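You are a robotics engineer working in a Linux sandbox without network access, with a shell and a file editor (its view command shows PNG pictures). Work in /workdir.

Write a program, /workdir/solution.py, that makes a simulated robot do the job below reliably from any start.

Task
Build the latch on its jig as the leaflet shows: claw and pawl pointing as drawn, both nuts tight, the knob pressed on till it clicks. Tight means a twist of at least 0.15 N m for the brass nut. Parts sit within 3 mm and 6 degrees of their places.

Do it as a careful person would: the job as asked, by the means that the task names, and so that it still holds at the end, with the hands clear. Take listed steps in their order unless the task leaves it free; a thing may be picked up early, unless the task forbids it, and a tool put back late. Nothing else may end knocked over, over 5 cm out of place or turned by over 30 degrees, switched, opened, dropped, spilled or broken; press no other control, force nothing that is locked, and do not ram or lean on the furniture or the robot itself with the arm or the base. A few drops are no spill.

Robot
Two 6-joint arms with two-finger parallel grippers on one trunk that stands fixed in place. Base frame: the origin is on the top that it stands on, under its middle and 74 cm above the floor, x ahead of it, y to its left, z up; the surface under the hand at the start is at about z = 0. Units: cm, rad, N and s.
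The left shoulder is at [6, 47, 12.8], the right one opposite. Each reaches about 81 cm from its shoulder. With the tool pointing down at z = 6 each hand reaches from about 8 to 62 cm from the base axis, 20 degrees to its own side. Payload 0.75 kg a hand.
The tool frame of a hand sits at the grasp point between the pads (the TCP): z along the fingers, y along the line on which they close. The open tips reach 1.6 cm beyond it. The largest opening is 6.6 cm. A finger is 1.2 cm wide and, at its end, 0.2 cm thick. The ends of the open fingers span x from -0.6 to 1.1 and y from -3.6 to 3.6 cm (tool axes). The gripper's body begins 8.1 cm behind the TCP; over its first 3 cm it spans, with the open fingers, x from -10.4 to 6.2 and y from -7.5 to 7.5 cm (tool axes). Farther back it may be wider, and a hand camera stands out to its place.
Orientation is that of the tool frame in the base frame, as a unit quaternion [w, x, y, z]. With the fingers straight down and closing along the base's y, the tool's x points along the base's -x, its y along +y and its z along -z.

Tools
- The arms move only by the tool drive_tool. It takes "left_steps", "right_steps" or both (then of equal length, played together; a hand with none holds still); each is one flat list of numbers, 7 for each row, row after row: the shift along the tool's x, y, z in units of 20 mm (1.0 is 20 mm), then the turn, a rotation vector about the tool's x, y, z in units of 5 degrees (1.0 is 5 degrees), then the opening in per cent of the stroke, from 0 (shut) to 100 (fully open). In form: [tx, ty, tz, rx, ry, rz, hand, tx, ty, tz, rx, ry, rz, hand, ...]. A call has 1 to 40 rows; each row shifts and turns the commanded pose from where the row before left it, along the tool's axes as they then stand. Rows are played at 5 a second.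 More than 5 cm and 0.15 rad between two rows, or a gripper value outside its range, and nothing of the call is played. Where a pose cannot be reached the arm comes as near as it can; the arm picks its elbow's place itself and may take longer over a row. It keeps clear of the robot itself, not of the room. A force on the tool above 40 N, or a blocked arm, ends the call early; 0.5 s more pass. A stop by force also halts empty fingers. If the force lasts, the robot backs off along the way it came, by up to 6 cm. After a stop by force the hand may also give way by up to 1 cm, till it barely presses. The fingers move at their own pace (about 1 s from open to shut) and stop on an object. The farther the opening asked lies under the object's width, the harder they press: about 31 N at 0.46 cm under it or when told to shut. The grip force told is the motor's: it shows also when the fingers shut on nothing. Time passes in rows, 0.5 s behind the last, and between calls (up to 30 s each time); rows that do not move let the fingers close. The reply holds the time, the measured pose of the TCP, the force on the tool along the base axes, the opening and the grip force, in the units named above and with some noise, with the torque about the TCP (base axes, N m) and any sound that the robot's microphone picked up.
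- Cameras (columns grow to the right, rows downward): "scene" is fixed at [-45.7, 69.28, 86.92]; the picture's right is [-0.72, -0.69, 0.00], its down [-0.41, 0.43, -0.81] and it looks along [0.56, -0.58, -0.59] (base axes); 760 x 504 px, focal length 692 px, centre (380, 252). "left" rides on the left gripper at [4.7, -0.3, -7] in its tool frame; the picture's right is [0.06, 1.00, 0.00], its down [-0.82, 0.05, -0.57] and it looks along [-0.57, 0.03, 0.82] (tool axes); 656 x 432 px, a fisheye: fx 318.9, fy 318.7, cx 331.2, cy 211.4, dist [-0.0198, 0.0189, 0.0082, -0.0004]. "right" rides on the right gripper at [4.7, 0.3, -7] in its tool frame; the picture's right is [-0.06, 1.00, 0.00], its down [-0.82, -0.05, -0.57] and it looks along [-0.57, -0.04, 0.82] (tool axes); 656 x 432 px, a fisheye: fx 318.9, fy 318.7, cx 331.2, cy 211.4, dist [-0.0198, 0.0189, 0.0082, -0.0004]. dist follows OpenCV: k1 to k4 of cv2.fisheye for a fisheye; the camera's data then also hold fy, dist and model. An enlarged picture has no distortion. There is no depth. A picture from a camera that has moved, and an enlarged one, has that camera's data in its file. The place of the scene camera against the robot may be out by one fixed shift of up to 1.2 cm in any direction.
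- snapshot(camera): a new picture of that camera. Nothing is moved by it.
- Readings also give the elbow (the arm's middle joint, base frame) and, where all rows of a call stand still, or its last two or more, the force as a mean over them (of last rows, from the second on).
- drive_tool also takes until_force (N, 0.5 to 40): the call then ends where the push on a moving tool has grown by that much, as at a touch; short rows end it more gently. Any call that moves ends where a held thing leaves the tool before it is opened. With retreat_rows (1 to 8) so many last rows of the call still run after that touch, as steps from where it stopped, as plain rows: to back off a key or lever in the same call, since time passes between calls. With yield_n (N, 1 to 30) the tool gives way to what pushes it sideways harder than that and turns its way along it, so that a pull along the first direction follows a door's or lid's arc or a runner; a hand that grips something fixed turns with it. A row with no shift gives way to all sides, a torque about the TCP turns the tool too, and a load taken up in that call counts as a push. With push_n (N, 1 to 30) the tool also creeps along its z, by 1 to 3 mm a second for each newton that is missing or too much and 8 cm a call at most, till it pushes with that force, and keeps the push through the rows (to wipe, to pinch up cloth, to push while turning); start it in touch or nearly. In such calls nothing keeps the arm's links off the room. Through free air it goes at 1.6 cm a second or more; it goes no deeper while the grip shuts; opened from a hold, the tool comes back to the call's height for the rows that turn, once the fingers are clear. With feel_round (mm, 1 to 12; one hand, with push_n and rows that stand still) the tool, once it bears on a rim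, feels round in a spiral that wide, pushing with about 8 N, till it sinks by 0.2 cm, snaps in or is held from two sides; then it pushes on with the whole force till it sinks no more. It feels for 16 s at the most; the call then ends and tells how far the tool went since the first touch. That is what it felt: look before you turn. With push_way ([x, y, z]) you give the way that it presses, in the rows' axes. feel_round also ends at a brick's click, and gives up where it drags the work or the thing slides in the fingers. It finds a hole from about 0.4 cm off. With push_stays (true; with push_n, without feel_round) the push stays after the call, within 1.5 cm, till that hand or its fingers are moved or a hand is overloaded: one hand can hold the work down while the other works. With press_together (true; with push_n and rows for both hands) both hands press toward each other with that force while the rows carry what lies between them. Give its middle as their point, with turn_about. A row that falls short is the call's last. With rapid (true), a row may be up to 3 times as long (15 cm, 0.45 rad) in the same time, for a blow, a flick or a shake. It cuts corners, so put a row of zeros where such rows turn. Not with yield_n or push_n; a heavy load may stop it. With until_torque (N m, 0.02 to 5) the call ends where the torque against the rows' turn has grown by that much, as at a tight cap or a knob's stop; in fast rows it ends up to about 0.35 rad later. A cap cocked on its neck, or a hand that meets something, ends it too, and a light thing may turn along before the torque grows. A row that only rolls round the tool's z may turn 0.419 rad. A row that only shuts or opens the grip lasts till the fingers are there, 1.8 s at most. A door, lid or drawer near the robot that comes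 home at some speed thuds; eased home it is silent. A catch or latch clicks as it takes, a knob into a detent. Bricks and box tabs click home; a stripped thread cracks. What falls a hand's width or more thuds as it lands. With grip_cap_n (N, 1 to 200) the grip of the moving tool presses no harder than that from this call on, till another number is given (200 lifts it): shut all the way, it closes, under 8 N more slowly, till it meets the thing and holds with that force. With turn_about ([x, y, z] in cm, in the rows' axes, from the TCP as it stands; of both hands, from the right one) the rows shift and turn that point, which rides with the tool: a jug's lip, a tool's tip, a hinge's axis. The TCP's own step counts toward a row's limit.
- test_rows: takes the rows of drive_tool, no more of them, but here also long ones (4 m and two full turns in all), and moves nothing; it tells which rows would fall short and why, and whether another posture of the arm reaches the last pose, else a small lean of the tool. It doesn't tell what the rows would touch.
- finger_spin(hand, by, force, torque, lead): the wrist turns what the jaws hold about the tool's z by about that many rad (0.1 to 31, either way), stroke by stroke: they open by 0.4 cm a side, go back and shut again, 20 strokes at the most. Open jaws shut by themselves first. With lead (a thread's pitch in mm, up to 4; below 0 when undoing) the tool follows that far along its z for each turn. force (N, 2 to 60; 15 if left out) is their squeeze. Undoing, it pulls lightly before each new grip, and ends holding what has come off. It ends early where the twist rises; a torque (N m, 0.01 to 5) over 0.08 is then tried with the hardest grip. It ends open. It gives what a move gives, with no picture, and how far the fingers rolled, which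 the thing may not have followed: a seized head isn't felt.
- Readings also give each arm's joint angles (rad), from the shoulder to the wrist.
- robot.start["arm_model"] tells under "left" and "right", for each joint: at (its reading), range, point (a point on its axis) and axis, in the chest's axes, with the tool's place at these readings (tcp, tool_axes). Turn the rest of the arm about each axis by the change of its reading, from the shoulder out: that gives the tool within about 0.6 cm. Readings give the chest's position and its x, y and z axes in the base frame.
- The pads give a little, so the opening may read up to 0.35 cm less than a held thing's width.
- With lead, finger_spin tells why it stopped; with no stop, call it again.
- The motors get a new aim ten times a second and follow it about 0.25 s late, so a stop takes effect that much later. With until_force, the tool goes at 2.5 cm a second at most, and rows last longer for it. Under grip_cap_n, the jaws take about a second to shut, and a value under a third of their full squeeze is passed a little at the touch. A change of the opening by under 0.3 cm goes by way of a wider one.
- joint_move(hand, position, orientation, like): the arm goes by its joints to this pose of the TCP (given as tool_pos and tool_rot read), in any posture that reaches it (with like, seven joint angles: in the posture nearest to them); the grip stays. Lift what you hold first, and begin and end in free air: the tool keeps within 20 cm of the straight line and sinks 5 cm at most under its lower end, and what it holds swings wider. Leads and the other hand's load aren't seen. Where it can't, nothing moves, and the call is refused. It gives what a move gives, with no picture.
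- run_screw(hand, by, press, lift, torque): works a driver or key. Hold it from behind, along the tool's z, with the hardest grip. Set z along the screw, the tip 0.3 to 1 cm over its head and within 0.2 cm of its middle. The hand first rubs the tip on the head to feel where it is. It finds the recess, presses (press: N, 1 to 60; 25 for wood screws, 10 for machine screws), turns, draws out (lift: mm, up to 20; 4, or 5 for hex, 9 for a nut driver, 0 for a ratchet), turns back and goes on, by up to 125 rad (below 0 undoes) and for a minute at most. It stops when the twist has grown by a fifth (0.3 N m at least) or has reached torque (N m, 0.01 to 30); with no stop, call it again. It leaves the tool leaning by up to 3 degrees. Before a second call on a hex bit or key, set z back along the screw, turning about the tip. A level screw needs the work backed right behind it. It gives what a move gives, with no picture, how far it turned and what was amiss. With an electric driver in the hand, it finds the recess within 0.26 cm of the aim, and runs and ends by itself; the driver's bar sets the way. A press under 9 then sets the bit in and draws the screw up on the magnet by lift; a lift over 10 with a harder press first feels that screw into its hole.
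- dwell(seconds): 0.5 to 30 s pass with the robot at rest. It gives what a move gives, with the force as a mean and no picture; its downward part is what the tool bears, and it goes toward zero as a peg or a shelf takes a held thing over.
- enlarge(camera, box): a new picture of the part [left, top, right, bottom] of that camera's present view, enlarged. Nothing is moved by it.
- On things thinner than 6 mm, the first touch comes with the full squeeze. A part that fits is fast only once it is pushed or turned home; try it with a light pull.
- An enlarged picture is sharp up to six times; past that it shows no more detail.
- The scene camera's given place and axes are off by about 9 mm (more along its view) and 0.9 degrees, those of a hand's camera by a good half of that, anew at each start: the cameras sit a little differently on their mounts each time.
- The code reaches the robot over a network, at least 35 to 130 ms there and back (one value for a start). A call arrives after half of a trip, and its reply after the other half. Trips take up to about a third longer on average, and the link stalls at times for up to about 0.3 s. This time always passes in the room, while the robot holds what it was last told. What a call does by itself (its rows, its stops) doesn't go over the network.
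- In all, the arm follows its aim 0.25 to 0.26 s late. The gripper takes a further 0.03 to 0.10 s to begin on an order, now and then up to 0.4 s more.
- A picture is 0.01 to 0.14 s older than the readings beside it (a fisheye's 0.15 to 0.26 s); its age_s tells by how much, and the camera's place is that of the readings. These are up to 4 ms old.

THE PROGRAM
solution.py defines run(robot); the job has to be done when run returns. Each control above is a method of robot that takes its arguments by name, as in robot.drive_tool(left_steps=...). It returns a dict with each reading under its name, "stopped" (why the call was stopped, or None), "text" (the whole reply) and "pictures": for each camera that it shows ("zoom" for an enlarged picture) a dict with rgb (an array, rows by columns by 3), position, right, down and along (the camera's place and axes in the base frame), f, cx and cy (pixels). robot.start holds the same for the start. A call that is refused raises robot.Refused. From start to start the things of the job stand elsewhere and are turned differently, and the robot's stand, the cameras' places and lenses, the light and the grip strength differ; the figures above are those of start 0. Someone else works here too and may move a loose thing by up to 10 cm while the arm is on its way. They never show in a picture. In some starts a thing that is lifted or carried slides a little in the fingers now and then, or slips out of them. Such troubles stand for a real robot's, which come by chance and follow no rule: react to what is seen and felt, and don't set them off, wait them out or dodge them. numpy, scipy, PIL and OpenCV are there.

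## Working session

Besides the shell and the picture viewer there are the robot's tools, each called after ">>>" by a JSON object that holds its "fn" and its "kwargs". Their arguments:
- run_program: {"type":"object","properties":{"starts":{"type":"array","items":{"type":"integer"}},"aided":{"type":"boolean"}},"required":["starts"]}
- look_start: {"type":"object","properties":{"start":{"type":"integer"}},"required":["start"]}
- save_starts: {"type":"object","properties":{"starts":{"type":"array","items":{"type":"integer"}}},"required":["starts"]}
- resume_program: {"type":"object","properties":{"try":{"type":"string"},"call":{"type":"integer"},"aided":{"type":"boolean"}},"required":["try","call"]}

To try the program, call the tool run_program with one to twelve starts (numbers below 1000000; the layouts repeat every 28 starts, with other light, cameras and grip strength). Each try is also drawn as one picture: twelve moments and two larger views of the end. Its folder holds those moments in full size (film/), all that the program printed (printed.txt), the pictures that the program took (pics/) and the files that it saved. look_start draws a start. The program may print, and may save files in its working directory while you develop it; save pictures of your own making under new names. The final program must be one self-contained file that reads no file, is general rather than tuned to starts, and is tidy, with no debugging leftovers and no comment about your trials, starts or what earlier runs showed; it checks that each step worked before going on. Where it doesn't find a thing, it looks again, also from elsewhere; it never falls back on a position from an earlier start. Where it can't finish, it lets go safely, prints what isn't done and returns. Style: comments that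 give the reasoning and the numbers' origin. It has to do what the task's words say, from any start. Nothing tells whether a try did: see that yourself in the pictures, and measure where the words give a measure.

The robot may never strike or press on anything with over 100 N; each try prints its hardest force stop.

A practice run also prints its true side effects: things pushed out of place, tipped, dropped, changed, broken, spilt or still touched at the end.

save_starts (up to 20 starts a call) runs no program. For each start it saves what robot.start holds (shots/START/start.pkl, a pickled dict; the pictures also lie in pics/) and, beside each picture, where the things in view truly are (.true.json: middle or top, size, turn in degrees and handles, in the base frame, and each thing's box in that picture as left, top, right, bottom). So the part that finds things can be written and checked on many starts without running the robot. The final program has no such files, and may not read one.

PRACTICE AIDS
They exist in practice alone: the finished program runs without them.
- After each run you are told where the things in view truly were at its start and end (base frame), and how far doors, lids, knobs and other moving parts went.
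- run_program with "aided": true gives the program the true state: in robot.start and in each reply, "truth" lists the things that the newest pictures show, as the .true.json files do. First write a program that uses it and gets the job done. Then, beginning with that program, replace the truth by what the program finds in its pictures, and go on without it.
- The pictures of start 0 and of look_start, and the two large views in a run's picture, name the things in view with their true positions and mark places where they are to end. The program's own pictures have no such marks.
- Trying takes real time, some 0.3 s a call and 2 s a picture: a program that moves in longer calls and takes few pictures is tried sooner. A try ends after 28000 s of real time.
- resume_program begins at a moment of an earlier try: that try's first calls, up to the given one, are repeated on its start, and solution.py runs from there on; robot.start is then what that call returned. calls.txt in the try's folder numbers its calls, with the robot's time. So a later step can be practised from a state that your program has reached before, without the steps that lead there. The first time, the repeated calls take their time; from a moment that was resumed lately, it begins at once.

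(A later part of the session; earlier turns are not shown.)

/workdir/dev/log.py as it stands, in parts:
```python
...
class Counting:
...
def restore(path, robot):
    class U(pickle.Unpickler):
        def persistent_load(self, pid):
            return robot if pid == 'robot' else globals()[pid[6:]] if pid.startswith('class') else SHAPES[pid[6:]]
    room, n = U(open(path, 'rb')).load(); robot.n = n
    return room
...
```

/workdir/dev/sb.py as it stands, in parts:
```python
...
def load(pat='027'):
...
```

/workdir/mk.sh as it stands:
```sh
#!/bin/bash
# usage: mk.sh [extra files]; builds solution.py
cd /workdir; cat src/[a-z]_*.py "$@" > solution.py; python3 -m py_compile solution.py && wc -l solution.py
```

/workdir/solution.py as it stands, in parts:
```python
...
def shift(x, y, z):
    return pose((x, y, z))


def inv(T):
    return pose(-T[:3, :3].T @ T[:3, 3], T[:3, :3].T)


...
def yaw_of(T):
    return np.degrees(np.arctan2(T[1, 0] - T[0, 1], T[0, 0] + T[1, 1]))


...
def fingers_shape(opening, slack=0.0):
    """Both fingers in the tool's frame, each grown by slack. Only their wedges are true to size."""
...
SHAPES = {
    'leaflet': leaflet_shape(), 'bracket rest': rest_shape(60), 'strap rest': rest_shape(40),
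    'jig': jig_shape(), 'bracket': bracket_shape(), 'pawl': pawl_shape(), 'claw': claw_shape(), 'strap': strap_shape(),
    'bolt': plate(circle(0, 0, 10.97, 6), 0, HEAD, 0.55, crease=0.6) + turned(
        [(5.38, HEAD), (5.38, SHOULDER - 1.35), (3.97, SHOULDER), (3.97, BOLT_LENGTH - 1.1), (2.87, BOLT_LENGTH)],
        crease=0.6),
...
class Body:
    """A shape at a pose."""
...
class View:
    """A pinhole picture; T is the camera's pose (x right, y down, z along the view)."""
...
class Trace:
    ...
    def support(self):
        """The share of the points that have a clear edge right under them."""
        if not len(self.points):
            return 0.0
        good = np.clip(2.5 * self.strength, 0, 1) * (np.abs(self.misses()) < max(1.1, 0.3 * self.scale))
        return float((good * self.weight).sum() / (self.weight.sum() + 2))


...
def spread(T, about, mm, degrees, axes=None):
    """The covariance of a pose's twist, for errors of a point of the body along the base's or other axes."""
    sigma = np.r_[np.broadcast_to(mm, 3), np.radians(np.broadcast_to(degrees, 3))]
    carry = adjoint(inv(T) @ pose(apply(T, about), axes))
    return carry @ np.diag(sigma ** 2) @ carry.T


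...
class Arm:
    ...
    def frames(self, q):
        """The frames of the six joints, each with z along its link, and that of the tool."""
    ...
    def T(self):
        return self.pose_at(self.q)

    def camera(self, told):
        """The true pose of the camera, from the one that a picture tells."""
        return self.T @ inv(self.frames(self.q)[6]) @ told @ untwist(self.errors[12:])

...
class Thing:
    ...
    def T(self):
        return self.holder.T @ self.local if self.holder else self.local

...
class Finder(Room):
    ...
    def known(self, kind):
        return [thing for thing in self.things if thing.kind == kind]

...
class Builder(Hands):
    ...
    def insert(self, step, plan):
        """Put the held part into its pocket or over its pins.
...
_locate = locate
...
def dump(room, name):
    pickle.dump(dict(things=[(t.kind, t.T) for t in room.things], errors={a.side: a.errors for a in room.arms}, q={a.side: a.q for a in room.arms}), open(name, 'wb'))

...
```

```bash
cd /workdir; sed -n 260,500p src/j_job.py; cat dev/log.py dev/full.py dev/drop.py
```

```text
        arm.set_opening(30)
        self.back_out(arm, RISE['nut'])
        del self.fitted[step.name]

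    def fasten(self, step):
        """Fit a nut. The lever under it may be dragged round as it runs down, and is clamped once it is tight."""
        lever = LEVER_UNDER[step.name]
        for limit in (3, 4, 5, 5):  # degrees; at 5 the knob is 3 mm from its place
            if step.name in self.fitted:
                self.persist(self.slacken, step)
                self.persist(self.straighten, lever)
            self.persist(self.fit, step)
            self.persist(self.look_at_lever, lever)
            note('LEVER', lever.name, self.swing(lever))
            if abs(self.swing(lever)) < limit:
                return
        raise Trouble(f'the {lever.name} does not stay as drawn')

    # --- The levers

    def swing(self, step):
        """How far (degrees) a lever is turned from how it is drawn."""
        return yaw_of(inv(self.jig.T @ step.seat) @ self.fitted[step.name].T)

    def look_at_lever(self, step):
        self.filter.loosen(self.fitted[step.name], 0.3, (0.3, 0.3, 3), about=(0, 0, 0))
        if not self.look_again(self.fitted[step.name], SWUNG):
            raise Trouble(f'the {step.name} cannot be made out')

    def straighten(self, step):
        """Turn a lever about its bolt till it points as drawn, well within the 6 degrees allowed."""
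        lever = self.fitted[step.name]
        for _ in range(3):
            if abs(self.swing(step)) < 2.5:
                return
            note('STRAIGHTEN', step.name, self.swing(step))
            arm = self.hold_in_place(lever)
            self.creep(arm, lever.T @ turn('z', -self.swing(step)) @ inv(lever.local), (0, 0))
            self.let_go(arm, self.jig)
            self.back_out(arm, RISE[step.kind])
            self.settle(step, lever)
            self.look_at_lever(step)

    # --- The knob

    def press_on(self, arm):
        """Press harder by stages till the knob has clicked, at some 10 N, and is home. The arm stops itself at 40."""
        for push in range(2, 40, 3):
            arm.follow([arm.wanted], push=push, rest=2)
            clicked = any(each.clicked for each in self.arms)
            note('push', push, arm.force, arm.clicked)
            if (clicked and arm.force[2] > 12) or np.linalg.norm(arm.force) > 32:
                break
        arm.follow([arm.wanted], rest=1)
        if not clicked:
            raise Trouble('the knob does not click')

    # --- Step by step

    def on_its_pin(self, step):
        """The loose part, if any, that is already on the way down to this step's place."""
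        for thing in self.loose(step.kind):
            aside = apart(inv(self.jig.T) @ thing.T, step.seat, np.mean(HOLES[step.kind], axis=0))
            if np.linalg.norm(aside[:2]) < 4 and -4 < aside[2] < step.entry - 2:
                return thing
        return None

    def hold_in_place(self, thing):
        """Take hold of a part on the jig without lifting it; returns the arm that does."""
        plan = self.plan(thing, thing.T, [(0.0, thing.T)], GRIPS_IN_PLACE[thing.kind])
        if not plan:
            raise Trouble(f'no grip is free for the {thing.kind} on the jig')
        self.take_hold(thing, plan.arm, plan.grip)
        return plan.arm

    def inspect(self, step, thing, arm):
        """See that a part has gone home. One picture tells little of its height, so a doubt gets a second one."""
        if self.look(arm, thing, [self.jig], ASKEW) and self.sits_right(step, thing):
            return
        self.filter.loosen(thing, 2, 3)
        if not self.look_again(thing, ASKEW):
            raise Missing(thing)
        if not self.sits_right(step, thing):
            raise Trouble(f'the {step.name} does not sit right')

    def fit(self, step):
        started = step.kind in ('nut', 'knob') and self.on_its_pin(step)
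        if started:  # it may be fast already, and lifting it would lift the latch: go on from where it is
            arm = self.hold_in_place(started)
        else:
            plan = self.fetch(step)
            for each in self.arms:
                each.clicked = False
            self.insert(step, plan)
            arm = plan.arm
        thing = arm.load
        note('before release', twist(inv(self.jig.T @ step.seat) @ thing.T) * [1, 1, 1, 57.3, 57.3, 57.3])
        if step.kind == 'knob':
            self.press_on(arm)
        if step.kind == 'nut':
            self.screw_on(step, arm)
        else:
            self.let_go(arm, self.jig)
        self.settle(step, thing)
        self.back_out(arm, RISE[step.kind])
        self.inspect(step, thing, arm)
        self.fitted[step.name], self.clearance = thing, 0.0

    def look_in_place(self, lost):
        """A part that was lost over its place may have dropped into it."""
        step = next((step for step in STEPS if step.kind == lost.kind and step.name not in self.fitted), None)
        self.filter.hand_over(lost, self.jig)
        if step and np.linalg.norm(apart(lost.local, step.seat, np.mean(HOLES[step.kind], axis=0))[:2]) < 15:
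            self.settle(step, lost)
            self.filter.loosen(lost, (0, 0, step.entry / 3), 0)
            if self.look_again(lost, ASKEW):
                self.things.append(lost)

    def clear_the_way(self):
        """Move the parts that the bracket's flange would put out of reach, while it is not on yet."""
        for step in STEPS[3:]:
            for thing in self.loose(step.kind):
                if np.linalg.norm(thing.middle() - self.jig.middle()) > 200:
                    continue
                (bracket,) = self.known('bracket')
                lying, bracket.local = bracket.local, self.jig.T @ STEPS[2].seat
                free = self.plan(thing, thing.T, [(0.0, thing.T)], GRIPS[step.kind])
                bracket.local = lying
                if not free:
                    self.relay(thing, step)

    @staticmethod
    def back_off(arm):
        """Go up from the work; an arm at full stretch has to draw in for that."""
        inwards = unit((arm.shoulder - arm.T[:3, 3]) * (1, 1, 0))
        for way in (40 * UP, 15 * UP, 25 * UP + 15 * inwards):
            if arm.T[2, 3] < 100:
                with contextlib.suppress(Trouble):
                    arm.forget_aim()
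                    return arm.follow(arm.line(shift(*way) @ arm.T, 5), rest=2)

    def free_hands(self):
        """Get the hands empty and clear of the work."""
        for arm in self.arms:
            if arm.load and arm.load in self.fastened():
                self.let_go(arm, self.jig)
            elif not arm.load and arm.grip == 0:
                arm.set_opening(arm.opening + SPARE)
            self.back_off(arm)
            if arm.load:
                self.put_away(arm)

    def fastened(self):
        """The parts that must not be lifted."""
        return [*self.fitted.values()] + [self.on_its_pin(step) for step in STEPS if step.kind in ('nut', 'knob')]

    def recover(self, trouble):
        """Free the hands and find all parts again, so that a step can begin anew."""
        note('RECOVER', trouble)
        lost = trouble.thing if isinstance(trouble, Missing) else None
        for arm in self.arms:
            if not lost:
                arm.setbacks.append(arm.q)
            elif arm.load is lost:
                arm.load = None
                self.filter.hand_over(lost, None)
        if lost in self.things and lost not in self.fitted.values():
            self.last_seen = lost.middle()
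            self.upset.add(lost.kind)
            self.free_hands()
            self.things.remove(lost)
            self.look_in_place(lost)
        self.free_hands()
        if self.jig:
            self.find_parts(self.last_seen)

    def persist(self, action, *arguments):
        trouble = None
        for _ in range(10):
            try:
                if trouble:
                    self.recover(trouble)
                return action(*arguments)
            except (Trouble, ValueError) as new:  # the latter is what a fit raises that breaks down
                trouble = new
        raise trouble

    def build(self):
        self.persist(self.get_bearings)
        checkpoint(self, 'bearings')
        with contextlib.suppress(Trouble):  # what cannot be moved now may yet be reached later
            self.persist(self.clear_the_way)
        for step in STEPS:
            if step.kind == 'nut':
                self.fasten(step)
            else:
                self.persist(self.fit, step)
            if step.kind == 'bracket':  # if it lay on its rest, that shows only now
                self.persist(self.survey, ['bracket rest'], self.last_seen)
            if step.kind in ('pawl', 'claw'):
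                self.persist(self.straighten, step)
            checkpoint(self, step.name)

    def withdraw(self):
        for arm in self.arms:
            with contextlib.suppress(Trouble):
                arm.load = None
                arm.set_opening(max(arm.opening + SPARE * (arm.grip == 0), 20))
                self.park(arm)


def run(robot):
    builder = Builder(robot)
    try:
        builder.build()
    except Exception as trouble:  # whatever it was, the hands must end up empty and clear
        note('FAILED', trouble)
        left = [step.name for step in STEPS if step.name not in builder.fitted]
        print(f'Not done: {trouble}. Not fitted: {", ".join(left) or "nothing"}.')
        with contextlib.suppress(Trouble):
            builder.free_hands()
    builder.withdraw()


# ---- dev tail
import pickle, time, os
np.set_printoptions(precision=2, suppress=True, linewidth=170)
T0 = time.time()
DEV = dict(n=0, last=None, robot=None, clock=0, truth=None)
def say(*a):
    with open('log.txt', 'a') as f: print('%5.0f' % DEV['clock'], *a, file=f)
def overlay(view, name):
    im = view.rgb.copy()
    for at, good in view.marks:
        for p, g in zip(at, good): cv2.circle(im, (int(p[0]*16), int(p[1]*16)), 10, (0,255,0) if g else (255,0,255), -1, cv2.LINE_AA, 4)
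    cv2.imwrite(name, im[..., ::-1], [cv2.IMWRITE_JPEG_QUALITY, 85])
def marks(t):
    at, _ = t.place()
    return at, (np.clip(2.5*t.strength,0,1)*(np.abs(t.misses()) < max(1.1, 0.3*t.scale)) > .5) if hasattr(t,'strength') else np.zeros(len(at),bool)
_locate = locate
def locate(view, shape, expected, cov, others=()):
    t = _locate(view, shape, expected, cov, others)
    DEV.setdefault('all', []).append((t, t.support(), surprise(expected, t.body.T, cov), apply(t.body.T, shape.middle()) - apply(expected, shape.middle()), np.degrees(twist(t.body.T @ inv(expected))[3:]), inv(view.T) @ t.body.T))
    return t
_observe = Filter.observe
def observe(self, arm, view, thing, others=(), least=0.55, stray=None):
    DEV['all'] = []
    ok = _observe(self, arm, view, thing, others, least, stray)
    t, sup, sur, d, r, DEV['frozen'] = DEV['all'][-1 if DEV.pop('strayed', 0) or not ok else 0]; DEV['all'] = []
    if t.shown < .05: return ok
    if ok:
        t = Trace(view, Body(thing.shape, thing.T), [o for o in others if o is not thing])
        if len(t.points): t.search(2.5)
    else: t.body.T = view.T @ DEV['frozen']
    if not hasattr(view, 'no'): DEV['n'] += 1; view.no = DEV['n']; view.marks = []
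    if len(t.points): view.marks.append(marks(t))
    if DEV.get('save', True): overlay(view, 'v%03d.jpg' % view.no)
    say('  v%d %s %s %s sup %.2f shown %.2f sur %.0f' % (view.no, arm.side[0], thing.kind, 'ok' if ok else 'NO', sup, t.shown, sur), d, r, 'post %.2f' % t.support() if ok else '', true_of(thing))
    return ok
Filter.observe = observe
def dump(room, name):
    pickle.dump(dict(things=[(t.kind, t.T) for t in room.things], errors={a.side: a.errors for a in room.arms}, q={a.side: a.q for a in room.arms}), open(name, 'wb'))

def note(*a):
    if a[0] == 'STRAYED': DEV['strayed'] = 1
    if a[0] == 'FAILED' or (a[0] == 'RECOVER' and isinstance(a[1], ValueError)): say(''.join(__import__('traceback').format_exception(a[1])))
    if a[0] == 'RECOVER': a = (a[0], repr(a[1]))
    say(*[('%.2f' % x if isinstance(x, float) else x) for x in a])
class Counting:
    def __init__(self, robot): self._r = robot; self.start = robot.start; self.n = 0
    def __getattr__(self, name):
        if name == 'Refused': return self._r.Refused
        f = getattr(self._r, name)
        def g(**kw):
            self.n += 1
            if DEV['clock'] > DEV.get('limit', 2600): raise RuntimeError('dev time limit')
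            try: r = f(**kw)
            except Exception as e: say('  ! REFUSED', name, e); raise
            if 'clock' in r: DEV['clock'] = r['clock']
            if 'truth' in r: DEV['truth'] = r['truth']
            if name != 'test_rows' and (r['stopped'] or any(w in r['text'] for w in ('click', 'thud', 'sound', 'short', 'crack', 'heard'))): say('  ! call', self.n, name, r['stopped'], '|', ' / '.join(l for l in r['text'].split('\n') if not l.startswith(('left_', 'right_', 'chest', 'clock')))[:300])
            return r
        return g
class _P(pickle.Pickler):
    def persistent_id(self, o):
        if isinstance(o, Counting): return 'robot'
        if isinstance(o, type) and globals().get(o.__name__) is o and o.__module__ == Thing.__module__: return 'class ' + o.__name__
        for k, v in SHAPES.items():
            if o is v: return 'shape ' + k
def checkpoint(room, name):
    import resource
    say('CHECKPOINT', name, 'call', room.robot.n, 'wall %.0f cpu %.0f rss %d MB' % (time.time() - T0, time.process_time(), resource.getrusage(0).ru_maxrss / 1024))
    with open('cp_%s.pkl' % name.replace(' ', '_'), 'wb') as f: _P(f).dump((room, room.robot.n))
def restore(path, robot):
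    class U(pickle.Unpickler):
        def persistent_load(self, pid):
            return robot if pid == 'robot' else globals()[pid[6:]] if pid.startswith('class') else SHAPES[pid[6:]]
    room, n = U(open(path, 'rb')).load(); robot.n = n
    return room
NAMES = {'latch bracket': 'bracket', 'pivot bolt': 'bolt', 'forked claw': 'claw', 'latch pawl': 'pawl', 'cover strap': 'strap', 'brass nut': 'nut', 'release knob': 'knob'}
def true_of(thing):
    c = [(np.array(t['centre']) * 10 - thing.middle(), t) for t in DEV['truth'] or [] if NAMES.get(t['name']) == thing.kind]
    if not c: return ''
    d, t = min(c, key=lambda p: np.linalg.norm(p[0]))
    return '| true %s yaw %.0f tilt %.0f' % (np.round(d, 1), wrap(t['yaw'] - yaw_of(thing.T), KINDS[thing.kind].period or 1e-9), t['tilt'])

MOVES = []
_play = Arm.play
def play(self, rows, rest, **stops):
    try: _play(self, rows, rest, **stops)
    finally: MOVES.append((self.side, DEV['clock'], len(rows), rest, self.aim.copy(), self.wanted.copy(), self.q.copy(), self.heading.copy(), self.lag.copy(), self.weight_torques(self.q), self.force.copy(), self.opening, self.load and self.load.kind, self.aim_known, __import__('sys')._getframe(2).f_code.co_name, self.screws(self.q), self.T[:3, 3]))
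Arm.play = play

_observe2 = Filter.observe
def observe(self, arm, view, thing, others=(), least=0.55, stray=None):
    keep = stray is not None and thing.holder is arm and DEV.get('cases', True)
    if keep:
        case = dict(kind=thing.kind, rgb=cv2.imencode('.jpg', view.rgb, [cv2.IMWRITE_JPEG_QUALITY, 97])[1], f=view.f, centre=view.centre, viewT=view.T, T=thing.T, local=thing.local, S=self.expect(arm, view, thing)[1], stray=stray,
                    others=[(getattr(o, 'kind', None), o.T) for o in others if o is not thing], opening=arm.opening)
    ok = _observe2(self, arm, view, thing, others, least, stray)
    if keep:
        case.update(ok=ok, after=case['viewT'] @ inv(view.T) @ thing.T, truth=true_of(thing), no=DEV['n'])
        with open('cases.pkl', 'ab') as f: pickle.dump(case, f)
    return ok
Filter.observe = observe
_run = run
def run(robot):
    import traceback
    try: _run(Counting(robot))
    except Exception as e:
        say(traceback.format_exc()); print(repr(e))
    say('END wall %.0f cpu %.0f' % (time.time() - T0, time.process_time()))
    pickle.dump(MOVES, open('moves.pkl', 'wb'))

# ---- dev: let parts go on their way, and keep the pictures of held parts
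import re
START = int((re.findall(r'start(\d+)', os.getcwd()) or [0])[-1])
RNG = np.random.default_rng(START + 7)
ALL = ['bolt', 'bracket', 'pawl', 'claw', 'strap', 'nut', 'knob']
DROPS = [ALL[(START * 3 + i) % 7] for i in range(3)]
DEV['limit'] = 3200
_insert = Builder.insert
def insert(self, step, plan):
    if step.kind in DROPS:
        DROPS.remove(step.kind)
        arm = plan.arm
        path = self.route(arm, arm.joints_for(raised(plan.goal, step.entry + 14) @ inv(arm.load.local), slack=0.09))
        k = int(RNG.uniform(0.1, 0.9) * len(path))
        arm.follow(path[:k])
        say('DROP', step.kind, 'from', arm.load.middle())
        arm.grip = 60.0
        arm.follow(path[k:k + 1], rest=1)
        arm.set_opening(0)
    return _insert(self, step, plan)
Builder.insert = insert
```

```bash
cd /workdir; ./mk.sh dev/log.py dev/full.py; cat dev/r2.py; cat > dev/lf2.py <<'E'
import sys, glob
sys.path.insert(0,'/workdir')
import solution as S, numpy as np
class R:
    start=None
for p in sorted(glob.glob('runs/0[23]*/cp_bearings.pkl')):
    try:
        room=S.restore(p,S.Counting(R()))
    except Exception as e:
        print(p,'ERR',e); continue
    (l,)=room.known('leaflet')
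    rel=S.inv(room.jig.T)@l.T
    print(p.split('/')[1], np.round(rel[:3,3],1), round(S.yaw_of(rel),1), 'leaflet', np.round(l.T[:3,3]), round(S.yaw_of(l.T),1))
E
python3 dev/lf2.py | tail -70
```

```text
2358 solution.py

def run(robot):
    import traceback
    r = Counting(robot)
    b = restore('/workdir/runs/032_start200/cp_left_nut.pkl', r)
    try:
        b.look_at_lever(STEPS[3]); say('swing', b.swing(STEPS[3]))
        b.fasten(STEPS[6]); checkpoint(b, 'left nut')
        b.fasten(STEPS[7]); checkpoint(b, 'right nut')
        b.persist(b.fit, STEPS[8])
        # exercise the claw's side as well
        b.slacken(STEPS[7]); claw = b.fitted['claw']
        arm = b.hold_in_place(claw); b.creep(arm, claw.T @ turn('z', 7) @ inv(claw.local), (0, 0)); b.let_go(arm, b.jig); b.back_out(arm, 36)
        b.look_at_lever(STEPS[4]); say('swing', b.swing(STEPS[4])); b.straighten(STEPS[4]); say('swing', b.swing(STEPS[4]))
        b.fasten(STEPS[7])
        b.withdraw()
    except Exception as e:
        say(traceback.format_exc()); print(repr(e))
021_start0 [  7.6 147.2   1.5] -0.3 leaflet [532. -76.   2.] -89.6
021_start1 [ 16.8 142.7   1.3] -1.0 leaflet [528. -36.   1.] -90.4
021_start10 [ 78.4 124.2  -0.6] 2.4 leaflet [ 451. -160.   -0.] -88.5
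021_start14 [  4.8 154.2   1.3] 0.5 leaflet [486.  24.   1.] -89.3
021_start2 [ 18.6 129.9  -0.1] 0.1 leaflet [507.  59.  -0.] -89.6
021_start20 [ -4.8 142.8   1.3] 1.6 leaflet [ 422. -115.    1.] -88.4
021_start4 [-13.4 150.8   0.9] -1.6 leaflet [532. -13.   1.] -91.6
021_start5 [-39.8 139.6   1.6] -3.4 leaflet [524.  60.   2.] -93.6
021_start6 [-11.6 154.3   0.8] -0.1 leaflet [384. -64.   1.] -90.2
021_start7 [  0.1 142.2   0.5] 3.4 leaflet [518. -74.   0.] -86.9
021_start8 [-11.4 136.6   0.1] 2.7 leaflet [462. -63.  -0.] -87.6
021_start9 [-21.7 158.4   1.5] 1.0 leaflet [444.  50.   1.] -89.2
024_start11 [-59.  137.4   1.9] -1.4 leaflet [462. -13.   2.] -91.0
024_start12 [ 42.4 150.4   1.3] -0.9 leaflet [ 479. -169.    1.] -91.6
024_start13 [-47.8 135.7   0.6] -0.0 leaflet [511.  75.   1.] -90.0
024_start15 [ 60.9 126.8   2.1] 0.1 leaflet [459. -84.   2.] -89.9
024_start16 [ 12.7 150.3   1. ] 4.0 leaflet [484.  11.   1.] -86.1
024_start17 [ 20.  150.3   0.7] 2.2 leaflet [477.   5.   1.] -88.0
024_start18 [ -8.8 152.2   0.9] -2.2 leaflet [482. -14.   1.] -92.0
024_start19 [-39.5 142.8   1.5] -1.8 leaflet [468.  70.   1.] -91.3
024_start20 [ -4.7 143.2   1.3] 1.8 leaflet [ 422. -115.    1.] -88.2
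024_start21 [  3.7 113.7  -0.3] -3.1 leaflet [ 440. -124.   -0.] -92.8
024_start22 [ 41.1 135.4   1.1] 4.8 leaflet [521.  33.   1.] -85.4
024_start3 [-30.7 146.6   1.2] -0.2 leaflet [476. -92.   1.] -89.9
025_start35 [  8.4 134.2   1.5] 3.3 leaflet [508. -82.   2.] -86.9
025_start36 [ -7.1 132.9   0.1] 2.2 leaflet [459. -66.   0.] -87.6
025_start37 [-21.9 156.7   1.4] 0.5 leaflet [442.  50.   1.] -89.7
025_start41 [-48.2 145.1   1.7] 0.0 leaflet [520.  75.   2.] -89.9
025_start48 [-13.6 142.7   0.9] 0.8 leaflet [ 422. -108.    1.] -89.3
025_start50 [ 40.6 136.7   1.8] 4.7 leaflet [522.  34.   2.] -85.5
027_start37 [-21.9 156.    1.5] 0.1 leaflet [441.  50.   2.] -90.0
027_start56 [  7.8 147.6   1.2] -0.3 leaflet [532. -76.   1.] -89.7
027_start57 [ 25.5 139.2   1. ] -0.6 leaflet [524. -45.   1.] -90.0
027_start58 [ 19.5 130.9   1.7] 1.8 leaflet [508.  58.   2.] -87.9
027_start59 [-53.2 151.2  -0.1] -1.8 leaflet [479. -69.  -0.] -91.5
027_start60 [-12.5 151.    1.4] -2.0 leaflet [532. -12.   2.] -91.8
027_start61 [-20.2 140.1   1.3] -2.6 leaflet [522.  39.   2.] -92.9
027_start62 [-13.6 151.1   1.3] -1.5 leaflet [380. -61.   2.] -91.5
027_start63 [  9.4 139.5   0.1] 3.6 leaflet [515. -83.   0.] -86.6
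027_start66 [  3.3 119.5  -0.1] -1.7 leaflet [447. -83.   0.] -92.5
027_start67 [-59.1 134.3   2. ] -1.7 leaflet [459. -13.   2.] -91.3
032_start200 [-12.1 150.5   1. ] -1.5 leaflet [532. -13.   1.] -91.3
032_start201 [-21.3 139.2   1.6] -2.6 leaflet [523.  41.   2.] -93.0
032_start202 [-11.  153.6   0.3] -0.4 leaflet [385. -63.   1.] -90.4
032_start203 [  9.2 135.    1.7] 3.1 leaflet [510. -83.   2.] -87.2
032_start204 [-175.6  124.9    0. ] -6.1 leaflet [451. 101.   0.] -96.3
032_start205 [-21.6 158.1   1. ] 0.8 leaflet [444.  50.   1.] -89.3
032_start206 [ 88.2 130.6   0.5] 3.2 leaflet [ 458. -168.    1.] -87.5
032_start207 [-50.4 138.8   1.9] -3.4 leaflet [461. -21.   2.] -93.0
032_start208 [ 33.4 150.9  -0.6] -1.4 leaflet [ 481. -161.   -0.] -92.0
032_start209 [-47.2 144.    1.5] 0.4 leaflet [520.  74.   2.] -89.5
032_start210 [ -3.5 155.2   1.5] 0.1 leaflet [488.  33.   2.] -89.6
032_start211 [ 60.4 125.5   1.8] 0.1 leaflet [458. -83.   2.] -90.2
```

```bash
cd /workdir; head -40 runs/032_start204/log.txt; ls runs/032_start204/pics | head -30; cat dev/lf.py | head -40
```

```text
    5   v1 r fingers ok sup 0.99 shown 0.88 sur 2 [ 5.14 -3.69  2.58] [ 0.52 -0.11 -0.13] post 0.99 
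   12   v2 l fingers ok sup 0.93 shown 0.97 sur 9 [  9.15   4.79 -14.03] [ 0.01 -0.16 -0.05] post 0.93 
   17 patch jig 0.00 0.00 0.82 1.00
   17   v3 l jig ok sup 0.83 shown 1.00 sur 0 [-1.78  3.8   5.34] [-1.08 -0.38  0.04] post 0.82 
   21   v4 l jig ok sup 0.85 shown 1.00 sur 1 [-3.72 -1.11  0.97] [0.06 0.07 0.01] post 0.80 
   24   v5 l jig ok sup 0.84 shown 1.00 sur 1 [-0.28  0.33  0.11] [ 0.03  0.29 -0.03] post 0.84 
   28   v6 l jig ok sup 0.89 shown 0.93 sur 1 [-0.6   0.39 -0.68] [-0.03  0.19  0.  ] post 0.90 
   39   v7 r jig ok sup 0.91 shown 1.00 sur 1 [-4.32 13.33  3.5 ] [ 1.62 -0.07  1.6 ] post 0.83 
   42   v8 r jig ok sup 0.95 shown 0.96 sur 1 [ 0.42 -0.44  0.35] [ 0.3   0.04 -0.07] post 0.93 
   46   v9 r jig ok sup 0.90 shown 1.00 sur 1 [ 0.06 -0.9  -0.15] [-0.01 -0.11  0.06] post 0.91 
   58   v10 r jig ok sup 0.88 shown 1.00 sur 0 [0.29 0.47 0.15] [ 0.05 -0.03  0.11] post 0.88 
   58 patch claw 0.00 0.00 0.88 0.65
   58   v10 r claw ok sup 0.88 shown 0.64 sur 0 [-0.15 -0.72 -2.22] [ 0.   -0.    1.24] post 0.86 
   58 patch bolt 0.00 0.00 0.89 1.00
   58   v10 r bolt ok sup 0.92 shown 1.00 sur 0 [-0.44  2.34 -3.41] [ 0.01  0.04 -1.33] post 0.88 
   58 patch bolt 0.00 0.00 0.87 1.00
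   58   v10 r bolt ok sup 0.85 shown 1.00 sur 1 [-1.26  1.34 -3.5 ] [0.02 0.02 2.77] post 0.83 
   58 patch nut 0.00 0.00 0.81 0.98
   58   v10 r nut ok sup 0.84 shown 0.99 sur 0 [-0.7  -0.91 -2.41] [-0.01 -0.01 -0.  ] post 0.83 
   66 patch strap 0.00 6.00 0.92 1.00
   66   v11 r strap ok sup 0.92 shown 1.00 sur 0 [ 0.28 -0.78  1.68] [-0.83 -0.09  0.25] post 0.92 
   66 patch pawl 0.00 0.00 0.78 1.00
   66   v11 r pawl ok sup 0.83 shown 1.00 sur 0 [-0.05 -0.09 -1.27] [-0.02 -0.02 -0.61] post 0.76 
   80 patch bracket 0.00 6.00 0.92 1.00
   80   v12 l bracket ok sup 0.90 shown 1.00 sur 0 [-0.08 -0.06 -0.01] [ 0.22 -0.35 -0.05] post 0.91 
   80 patch bracket rest 0.00 0.00 0.90 0.90
   80   v12 l bracket rest ok sup 0.91 shown 0.90 sur 0 [ 0.06  0.04 -0.21] [-0.03 -0.02 -0.07] post 0.89 
   94   v13 r jig ok sup 0.97 shown 0.80 sur 1 [0.95 1.21 1.47] [ 0.24 -0.17 -0.07] post 0.96 
   94 patch nut 0.00 0.00 0.79 0.71
   94   v13 r nut ok sup 0.80 shown 0.71 sur 0 [-1.12  0.72  2.89] [-0.   -0.01  0.  ] post 0.79 
  105   v14 l jig ok sup 0.83 shown 1.00 sur 1 [ 1.29 -0.4  -0.23] [-0.02 -0.11  0.01] post 0.82 
  105 patch knob 0.00 0.00 0.90 1.00
  105   v14 l knob ok sup 0.90 shown 1.00 sur 0 [ 1.27 -1.84 -4.19] [ 0.   -0.01 -0.  ] post 0.90 
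  105 CHECKPOINT bearings call 36 wall 150 cpu 23 rss 212 MB
  105 PLAN left bolt left 0.87 0.11 0.04
  116   v15 l bolt ok sup 0.94 shown 1.00 sur 0 [-0.24 -0.57  0.24] [-0.13  0.07  0.92] post 0.94 
  116 refound 0.74
  119 creep 28 [ 1.6  -0.89  2.7 ]
  120 creep 20 [ 0.94 -1.14  1.18]
  120   v16 l bolt ok sup 0.96 shown 1.00 sur 1 [-0.02  0.24  0.67] [-0.24  0.07  0.06] post 0.97 
000_left.json
000_left.png
000_right.json
000_right.png
000_scene.json
000_scene.png
004_zoom.json
004_zoom.png
008_zoom.json
008_zoom.png
011_zoom.json
011_zoom.png
013_zoom.json
013_zoom.png
016_zoom.json
016_zoom.png
018_zoom.json
018_zoom.png
022_zoom.json
022_zoom.png
025_zoom.json
025_zoom.png
027_zoom.json
027_zoom.png
030_zoom.json
030_zoom.png
033_zoom.json
033_zoom.png
036_zoom.json
036_zoom.png
from ba import *
im=L2[12][3]['rgb']
# base plate corners in the leaflet picture (upside down)
src=np.float32([(106.5,125),(428.5,113.3),(438.3,325.5),(109.8,339)])
S=6
def px(p): p=np.asarray(p,float); return np.c_[(p[:,0]+85)*S,(70-p[:,1])*S]
dst=px([(74,-49.5),(-74,-49.5),(-74,49.5),(74,49.5)]).astype('f4')
w=cv2.warpPerspective(im,cv2.getPerspectiveTransform(src-.5,dst),(170*S,130*S),flags=cv2.INTER_CUBIC)
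w=(255*(w/255.)**.7).astype('u1')
pw=np.array([[-25.51, 22.36], [-10.78, -1.16], [-8.33, -6.69], [-3.61, -10.01], [2.16, -10.52], [45.55, -2.13], [45.05, 3.71], [7.36, 11.13], [-11.32, 33.44], [-19.28, 37.39], [-26.94, 31.45]])
cw=np.array([[-20.0, -1.94], [-14.99, -7.12], [-17.04, -29.16], [-13.09, -43.12], [-8.11, -43.11], [-7.07, -20.08], [-1.99, -15.56], [5.99, -15.6], [11.04, -20.13], [11.04, -38.18], [15.81, -38.08], [17.92, -17.15], [8.08, -1.53], [7.57, 3.05], [4.91, 6.56], [0.62, 8.16], [-2.9, 7.53], [-5.66, 5.67], [-6.86, 4.11], [-20.91, 3.99]])
br=np.array([[-49.33, 51.7], [-46.6, 44.07], [-47.68, 37.16], [-52.67, 32.13], [-59.44, 30.15], [-65.51, 30.11], [-65.41, 24.16], [-46.64, -14.37], [-41.64, -18.39], [19.94, -51.13], [25.86, -51.28], [26.76, -48.43], [21.79, -40.57], [22.71, -32.38], [29.8, -27.32], [38.77, -30.12], [46.01, -40.41], [51.95, -43.25], [58.65, -41.23], [58.51, -33.37], [29.98, 51.88]])
for o in (pw+(-33.8,-3.55),cw+(33.8,3.55),br,circle(-33.8-18.8,-3.55+28.6,9),circle(-33.8,-3.55,10),circle(33.8,3.55,10)):
    cv2.polylines(w,[np.int32(px(o)*16)],True,(0,255,0),1,cv2.LINE_AA,4)
f=cv2.resize(L2[19][3]['rgb'][180:480,180:480],(780,780),interpolation=cv2.INTER_CUBIC)
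mont([w,(255*(f/255.)**.6).astype('u1')],'view/a.png',2)
```

```bash
cd /workdir; python3 - <<'E'
import cv2, numpy as np
ims=[cv2.resize(cv2.imread(f'runs/032_start204/pics/{n}.png'),(600,600)) for n in ('027_zoom','030_zoom')]
s=cv2.imread('runs/032_start204/pics/000_scene.png'); s=cv2.resize(s,(904,600))
cv2.imwrite('view/a.png',np.hstack(ims+[s]))
E
grep -n "enlarge" runs/032_start204/calls.txt | head -14
```

```text
3:3 5.2 s enlarge
6:6 11.6 s enlarge
8:8 16.8 s enlarge
10:10 21.1 s enlarge
12:12 24.0 s enlarge
14:14 27.9 s enlarge
17:17 38.9 s enlarge
19:19 42.5 s enlarge
21:21 46.6 s enlarge
23:23 50.9 s enlarge
25:25 57.7 s enlarge
27:27 66.0 s enlarge
30:30 80.6 s enlarge
33:33 94.5 s enlarge
```

View /workdir/view/a.png

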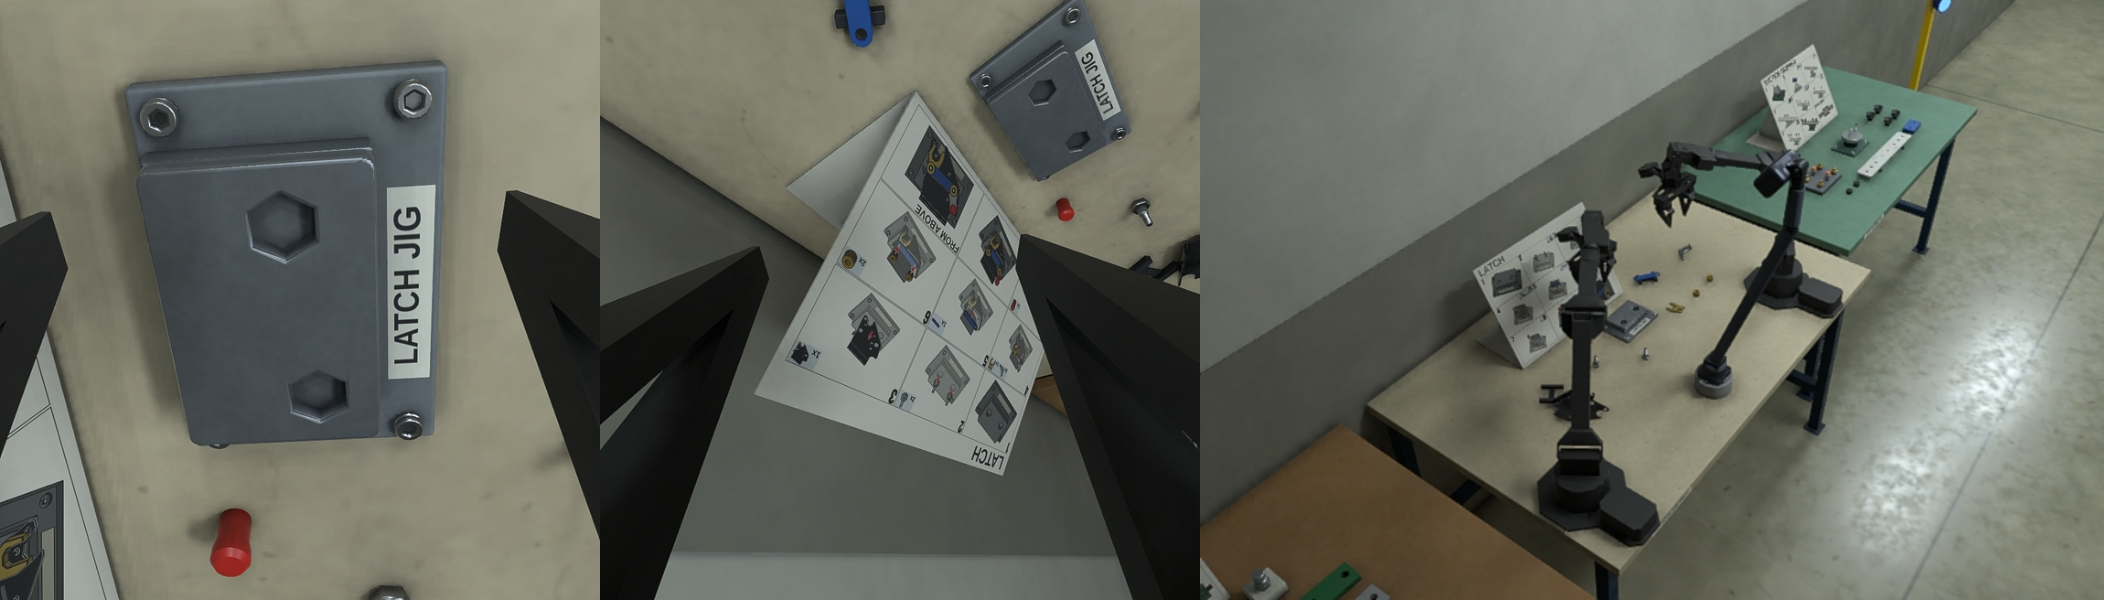

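```bash
cd /workdir; cat runs/032_start204/pics/030_zoom.json; echo; sed -n 1,30p runs/032_start204/calls.txt; cat > dev/lf3.py <<'E'
import sys, glob, json, pickle, os, re
sys.path.insert(0,'/workdir')
import solution as S, numpy as np, cv2
class R: start=None
out=[]
for p in sorted(glob.glob('runs/0[23]*/cp_bearings.pkl')):
    d=os.path.dirname(p)
    if not os.path.exists(d+'/moves.pkl'): continue
    room=S.restore(p,S.Counting(R()))
    moves=pickle.load(open(d+'/moves.pkl','rb'))
    js=sorted(glob.glob(d+'/pics/*_zoom.json'))[:14]
    J=[json.load(open(j)) for j in js]
    k=max(range(len(J)),key=lambda i:J[i]['along'][2]-(i<6))
    j=J[k]; rgb=cv2.imread(js[k][:-4]+'png')[...,::-1]
    best=None
    for m in moves[:60]:
        arm=room.arms[m[0]=='right']
        e=np.linalg.norm((arm.frames(m[6])[6]@arm.camera_mount)[:3,3]-np.array(j['position'])*10)
        if best is None or e<best[0]: best=(e,arm,m[6],m[11])
    e,arm,q,op=best
    arm.q=q
    pic=dict(j,rgb=rgb); v=S.View(pic); T=arm.camera(v.told)
    out.append(dict(name=d[5:],pic=pic,T=T,tool=arm.T,opening=op,jig=room.jig.T,old=room.known('leaflet')[0].T))
    print(d,k,round(e,1),round(j['along'][2],2))
pickle.dump(out,open('dev/leaf.pkl','wb'))
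E
python3 dev/lf3.py | awk '{printf "%s; ", $0} END {print ""}'
```

```text
{"position": [32.25, -31.1, 36.52], "right": [-0.7847, 0.6198, -0.0075], "down": [0.3375, 0.4373, 0.8336], "along": [0.5199, 0.6516, -0.5524], "f": 408.3, "cx": 330.6, "cy": 315.1, "age_s": 0.221}
1 0.8 s joint_move
2 5.1 s drive_tool
3 5.2 s enlarge
4 6.5 s joint_move
5 11.5 s drive_tool
6 11.6 s enlarge
7 16.7 s drive_tool
8 16.8 s enlarge
9 21.0 s drive_tool
10 21.1 s enlarge
11 23.9 s drive_tool
12 24.0 s enlarge
13 27.8 s drive_tool
14 27.9 s enlarge
15 34.7 s drive_tool
16 38.8 s drive_tool
17 38.9 s enlarge
18 42.4 s drive_tool
19 42.5 s enlarge
20 46.5 s drive_tool
21 46.6 s enlarge
22 50.8 s drive_tool
23 50.9 s enlarge
24 57.6 s drive_tool
25 57.7 s enlarge
26 66.0 s drive_tool
27 66.0 s enlarge
28 75.2 s drive_tool
29 80.5 s drive_tool
30 80.6 s enlarge
Traceback (most recent call last):
  File "/workdir/dev/lf3.py", line 13, in <module>
    k=max(range(len(J)),key=lambda i:J[i]['along'][2]-(i<6))
ValueError: max() iterable argument is empty
```

```bash
cd /workdir; sed -i 's/^    J=\[json/    if not js: continue\n    J=[json/' dev/lf3.py; python3 dev/lf3.py | awk '{printf "%s; ", $0} END {print ""}'
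cat > dev/lf4.py <<'E'
import sys, pickle
sys.path.insert(0,'/workdir')
import solution as S, numpy as np, cv2
from solution import *
shape=SHAPES['leaflet']
for c in pickle.load(open('dev/leaf.pkl','rb')):
    v=View(c['pic']); v.T=c['T']
    guess=c['jig']@shift(0,125,0)
    others=[Body(fingers_shape(c['opening'],0.7),c['tool'])]
    doubt = spread(guess, (0, 0, 0), (20, 40, 1), (0.7, 0.7, 3))
    t=S._locate(v,shape,guess,doubt,others)
    rel=inv(c['jig'])@t.body.T
    print(c['name'], np.round(rel[:3,3]), round(yaw_of(rel),1), 'sup %.2f shown %.2f'%(t.support(),t.shown), np.round(t.body.T[:2,3]), np.round(c['old'][:2,3]))
E
python3 dev/lf4.py
```

```text
runs/025_start35 9 0.5 -0.56; runs/025_start36 13 0.3 -0.55; runs/025_start37 9 0.6 -0.58; runs/025_start41 9 0.7 -0.56; runs/025_start48 9 0.7 -0.6; runs/025_start50 9 0.4 -0.6; runs/027_start37 9 0.3 -0.58; runs/027_start56 9 0.6 -0.59; runs/027_start57 9 0.3 -0.6; runs/027_start58 9 0.2 -0.55; runs/027_start59 9 0.6 -0.58; runs/027_start60 9 0.2 -0.57; runs/027_start61 9 0.3 -0.62; runs/027_start62 9 0.4 -0.57; runs/027_start63 9 0.8 -0.56; runs/027_start66 9 0.5 -0.53; runs/027_start67 10 0.2 -0.54; runs/032_start200 9 0.4 -0.57; runs/032_start201 9 0.5 -0.62; runs/032_start202 9 0.6 -0.58; runs/032_start203 9 0.6 -0.56; runs/032_start204 9 0.3 -0.55; runs/032_start205 9 0.3 -0.59; runs/032_start206 9 0.5 -0.53; runs/032_start207 9 0.5 -0.56; runs/032_start208 9 0.3 -0.56; runs/032_start209 9 0.4 -0.56; runs/032_start210 9 0.2 -0.58; runs/032_start211 9 0.4 -0.59; 
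025_start35 [  8. 139.   0.] 3.8 sup 0.94 shown 0.83 [513. -81.] [508. -82.]
025_start36 [-171.  128.    0.] -6.4 sup 0.66 shown 1.00 [454.  98.] [459. -66.]
025_start37 [-20. 158.   2.] 0.2 sup 0.96 shown 0.82 [443.  48.] [442.  50.]
025_start41 [-47. 135.   2.] -0.1 sup 0.93 shown 0.78 [511.  74.] [520.  75.]
025_start48 [-15. 141.   1.] 0.9 sup 0.94 shown 0.85 [ 421. -107.] [ 422. -108.]
025_start50 [ 40. 134.   1.] 5.9 sup 0.92 shown 0.72 [519.  34.] [522.  34.]
027_start37 [-20. 158.   2.] 0.5 sup 0.95 shown 0.82 [443.  48.] [441.  50.]
027_start56 [  7. 149.   1.] -0.3 sup 0.96 shown 0.81 [533. -76.] [532. -76.]
027_start57 [ 24. 140.   1.] -0.3 sup 0.95 shown 0.84 [525. -44.] [524. -45.]
027_start58 [ 10. 128.   1.] 0.7 sup 0.96 shown 0.77 [505.  67.] [508.  58.]
027_start59 [-24. 143.   1.] 1.3 sup 0.93 shown 0.79 [471. -99.] [479. -69.]
027_start60 [-14. 156.   1.] -0.2 sup 0.91 shown 0.78 [536. -10.] [532. -12.]
027_start61 [-20. 140.   1.] -2.6 sup 0.94 shown 0.80 [522.  39.] [522.  39.]
027_start62 [-14. 154.   1.] -0.2 sup 0.93 shown 0.81 [384. -61.] [380. -61.]
027_start63 [  9. 141.   0.] 4.0 sup 0.95 shown 0.83 [516. -82.] [515. -83.]
027_start66 [ 76. 131.   1.] 2.5 sup 0.84 shown 0.66 [ 457. -156.] [447. -83.]
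027_start67 [-47. 137.   2.] -1.3 sup 0.94 shown 0.74 [462. -25.] [459. -13.]
032_start200 [-13. 154.   1.] -0.5 sup 0.98 shown 0.78 [536. -12.] [532. -13.]
032_start201 [-10. 147.   2.] -2.5 sup 0.95 shown 0.82 [531.  30.] [523.  41.]
032_start202 [-13. 155.  -0.] -0.2 sup 0.97 shown 0.80 [386. -61.] [385. -63.]
032_start203 [  8. 139.  -0.] 3.7 sup 0.96 shown 0.84 [514. -82.] [510. -83.]
032_start204 [-66. 109.   1.] -1.5 sup 0.53 shown 0.73 [435.  -8.] [451. 101.]
032_start205 [-21. 158.   1.] 0.7 sup 0.97 shown 0.83 [444.  50.] [444.  50.]
032_start206 [ 87. 123.   2.] 2.8 sup 0.87 shown 0.60 [ 450. -167.] [ 458. -168.]
032_start207 [-50. 139.   2.] -3.2 sup 0.87 shown 0.75 [461. -21.] [461. -21.]
032_start208 [ 33. 150.  -1.] -1.4 sup 0.88 shown 0.81 [ 480. -161.] [ 481. -161.]
032_start209 [-47. 135.   1.] -0.1 sup 0.95 shown 0.80 [511.  74.] [520.  74.]
032_start210 [  6. 158.   2.] 1.0 sup 0.90 shown 0.81 [491.  24.] [488.  33.]
032_start211 [116. 127.   2.] 0.7 sup 0.86 shown 0.52 [ 459. -139.] [458. -83.]
```

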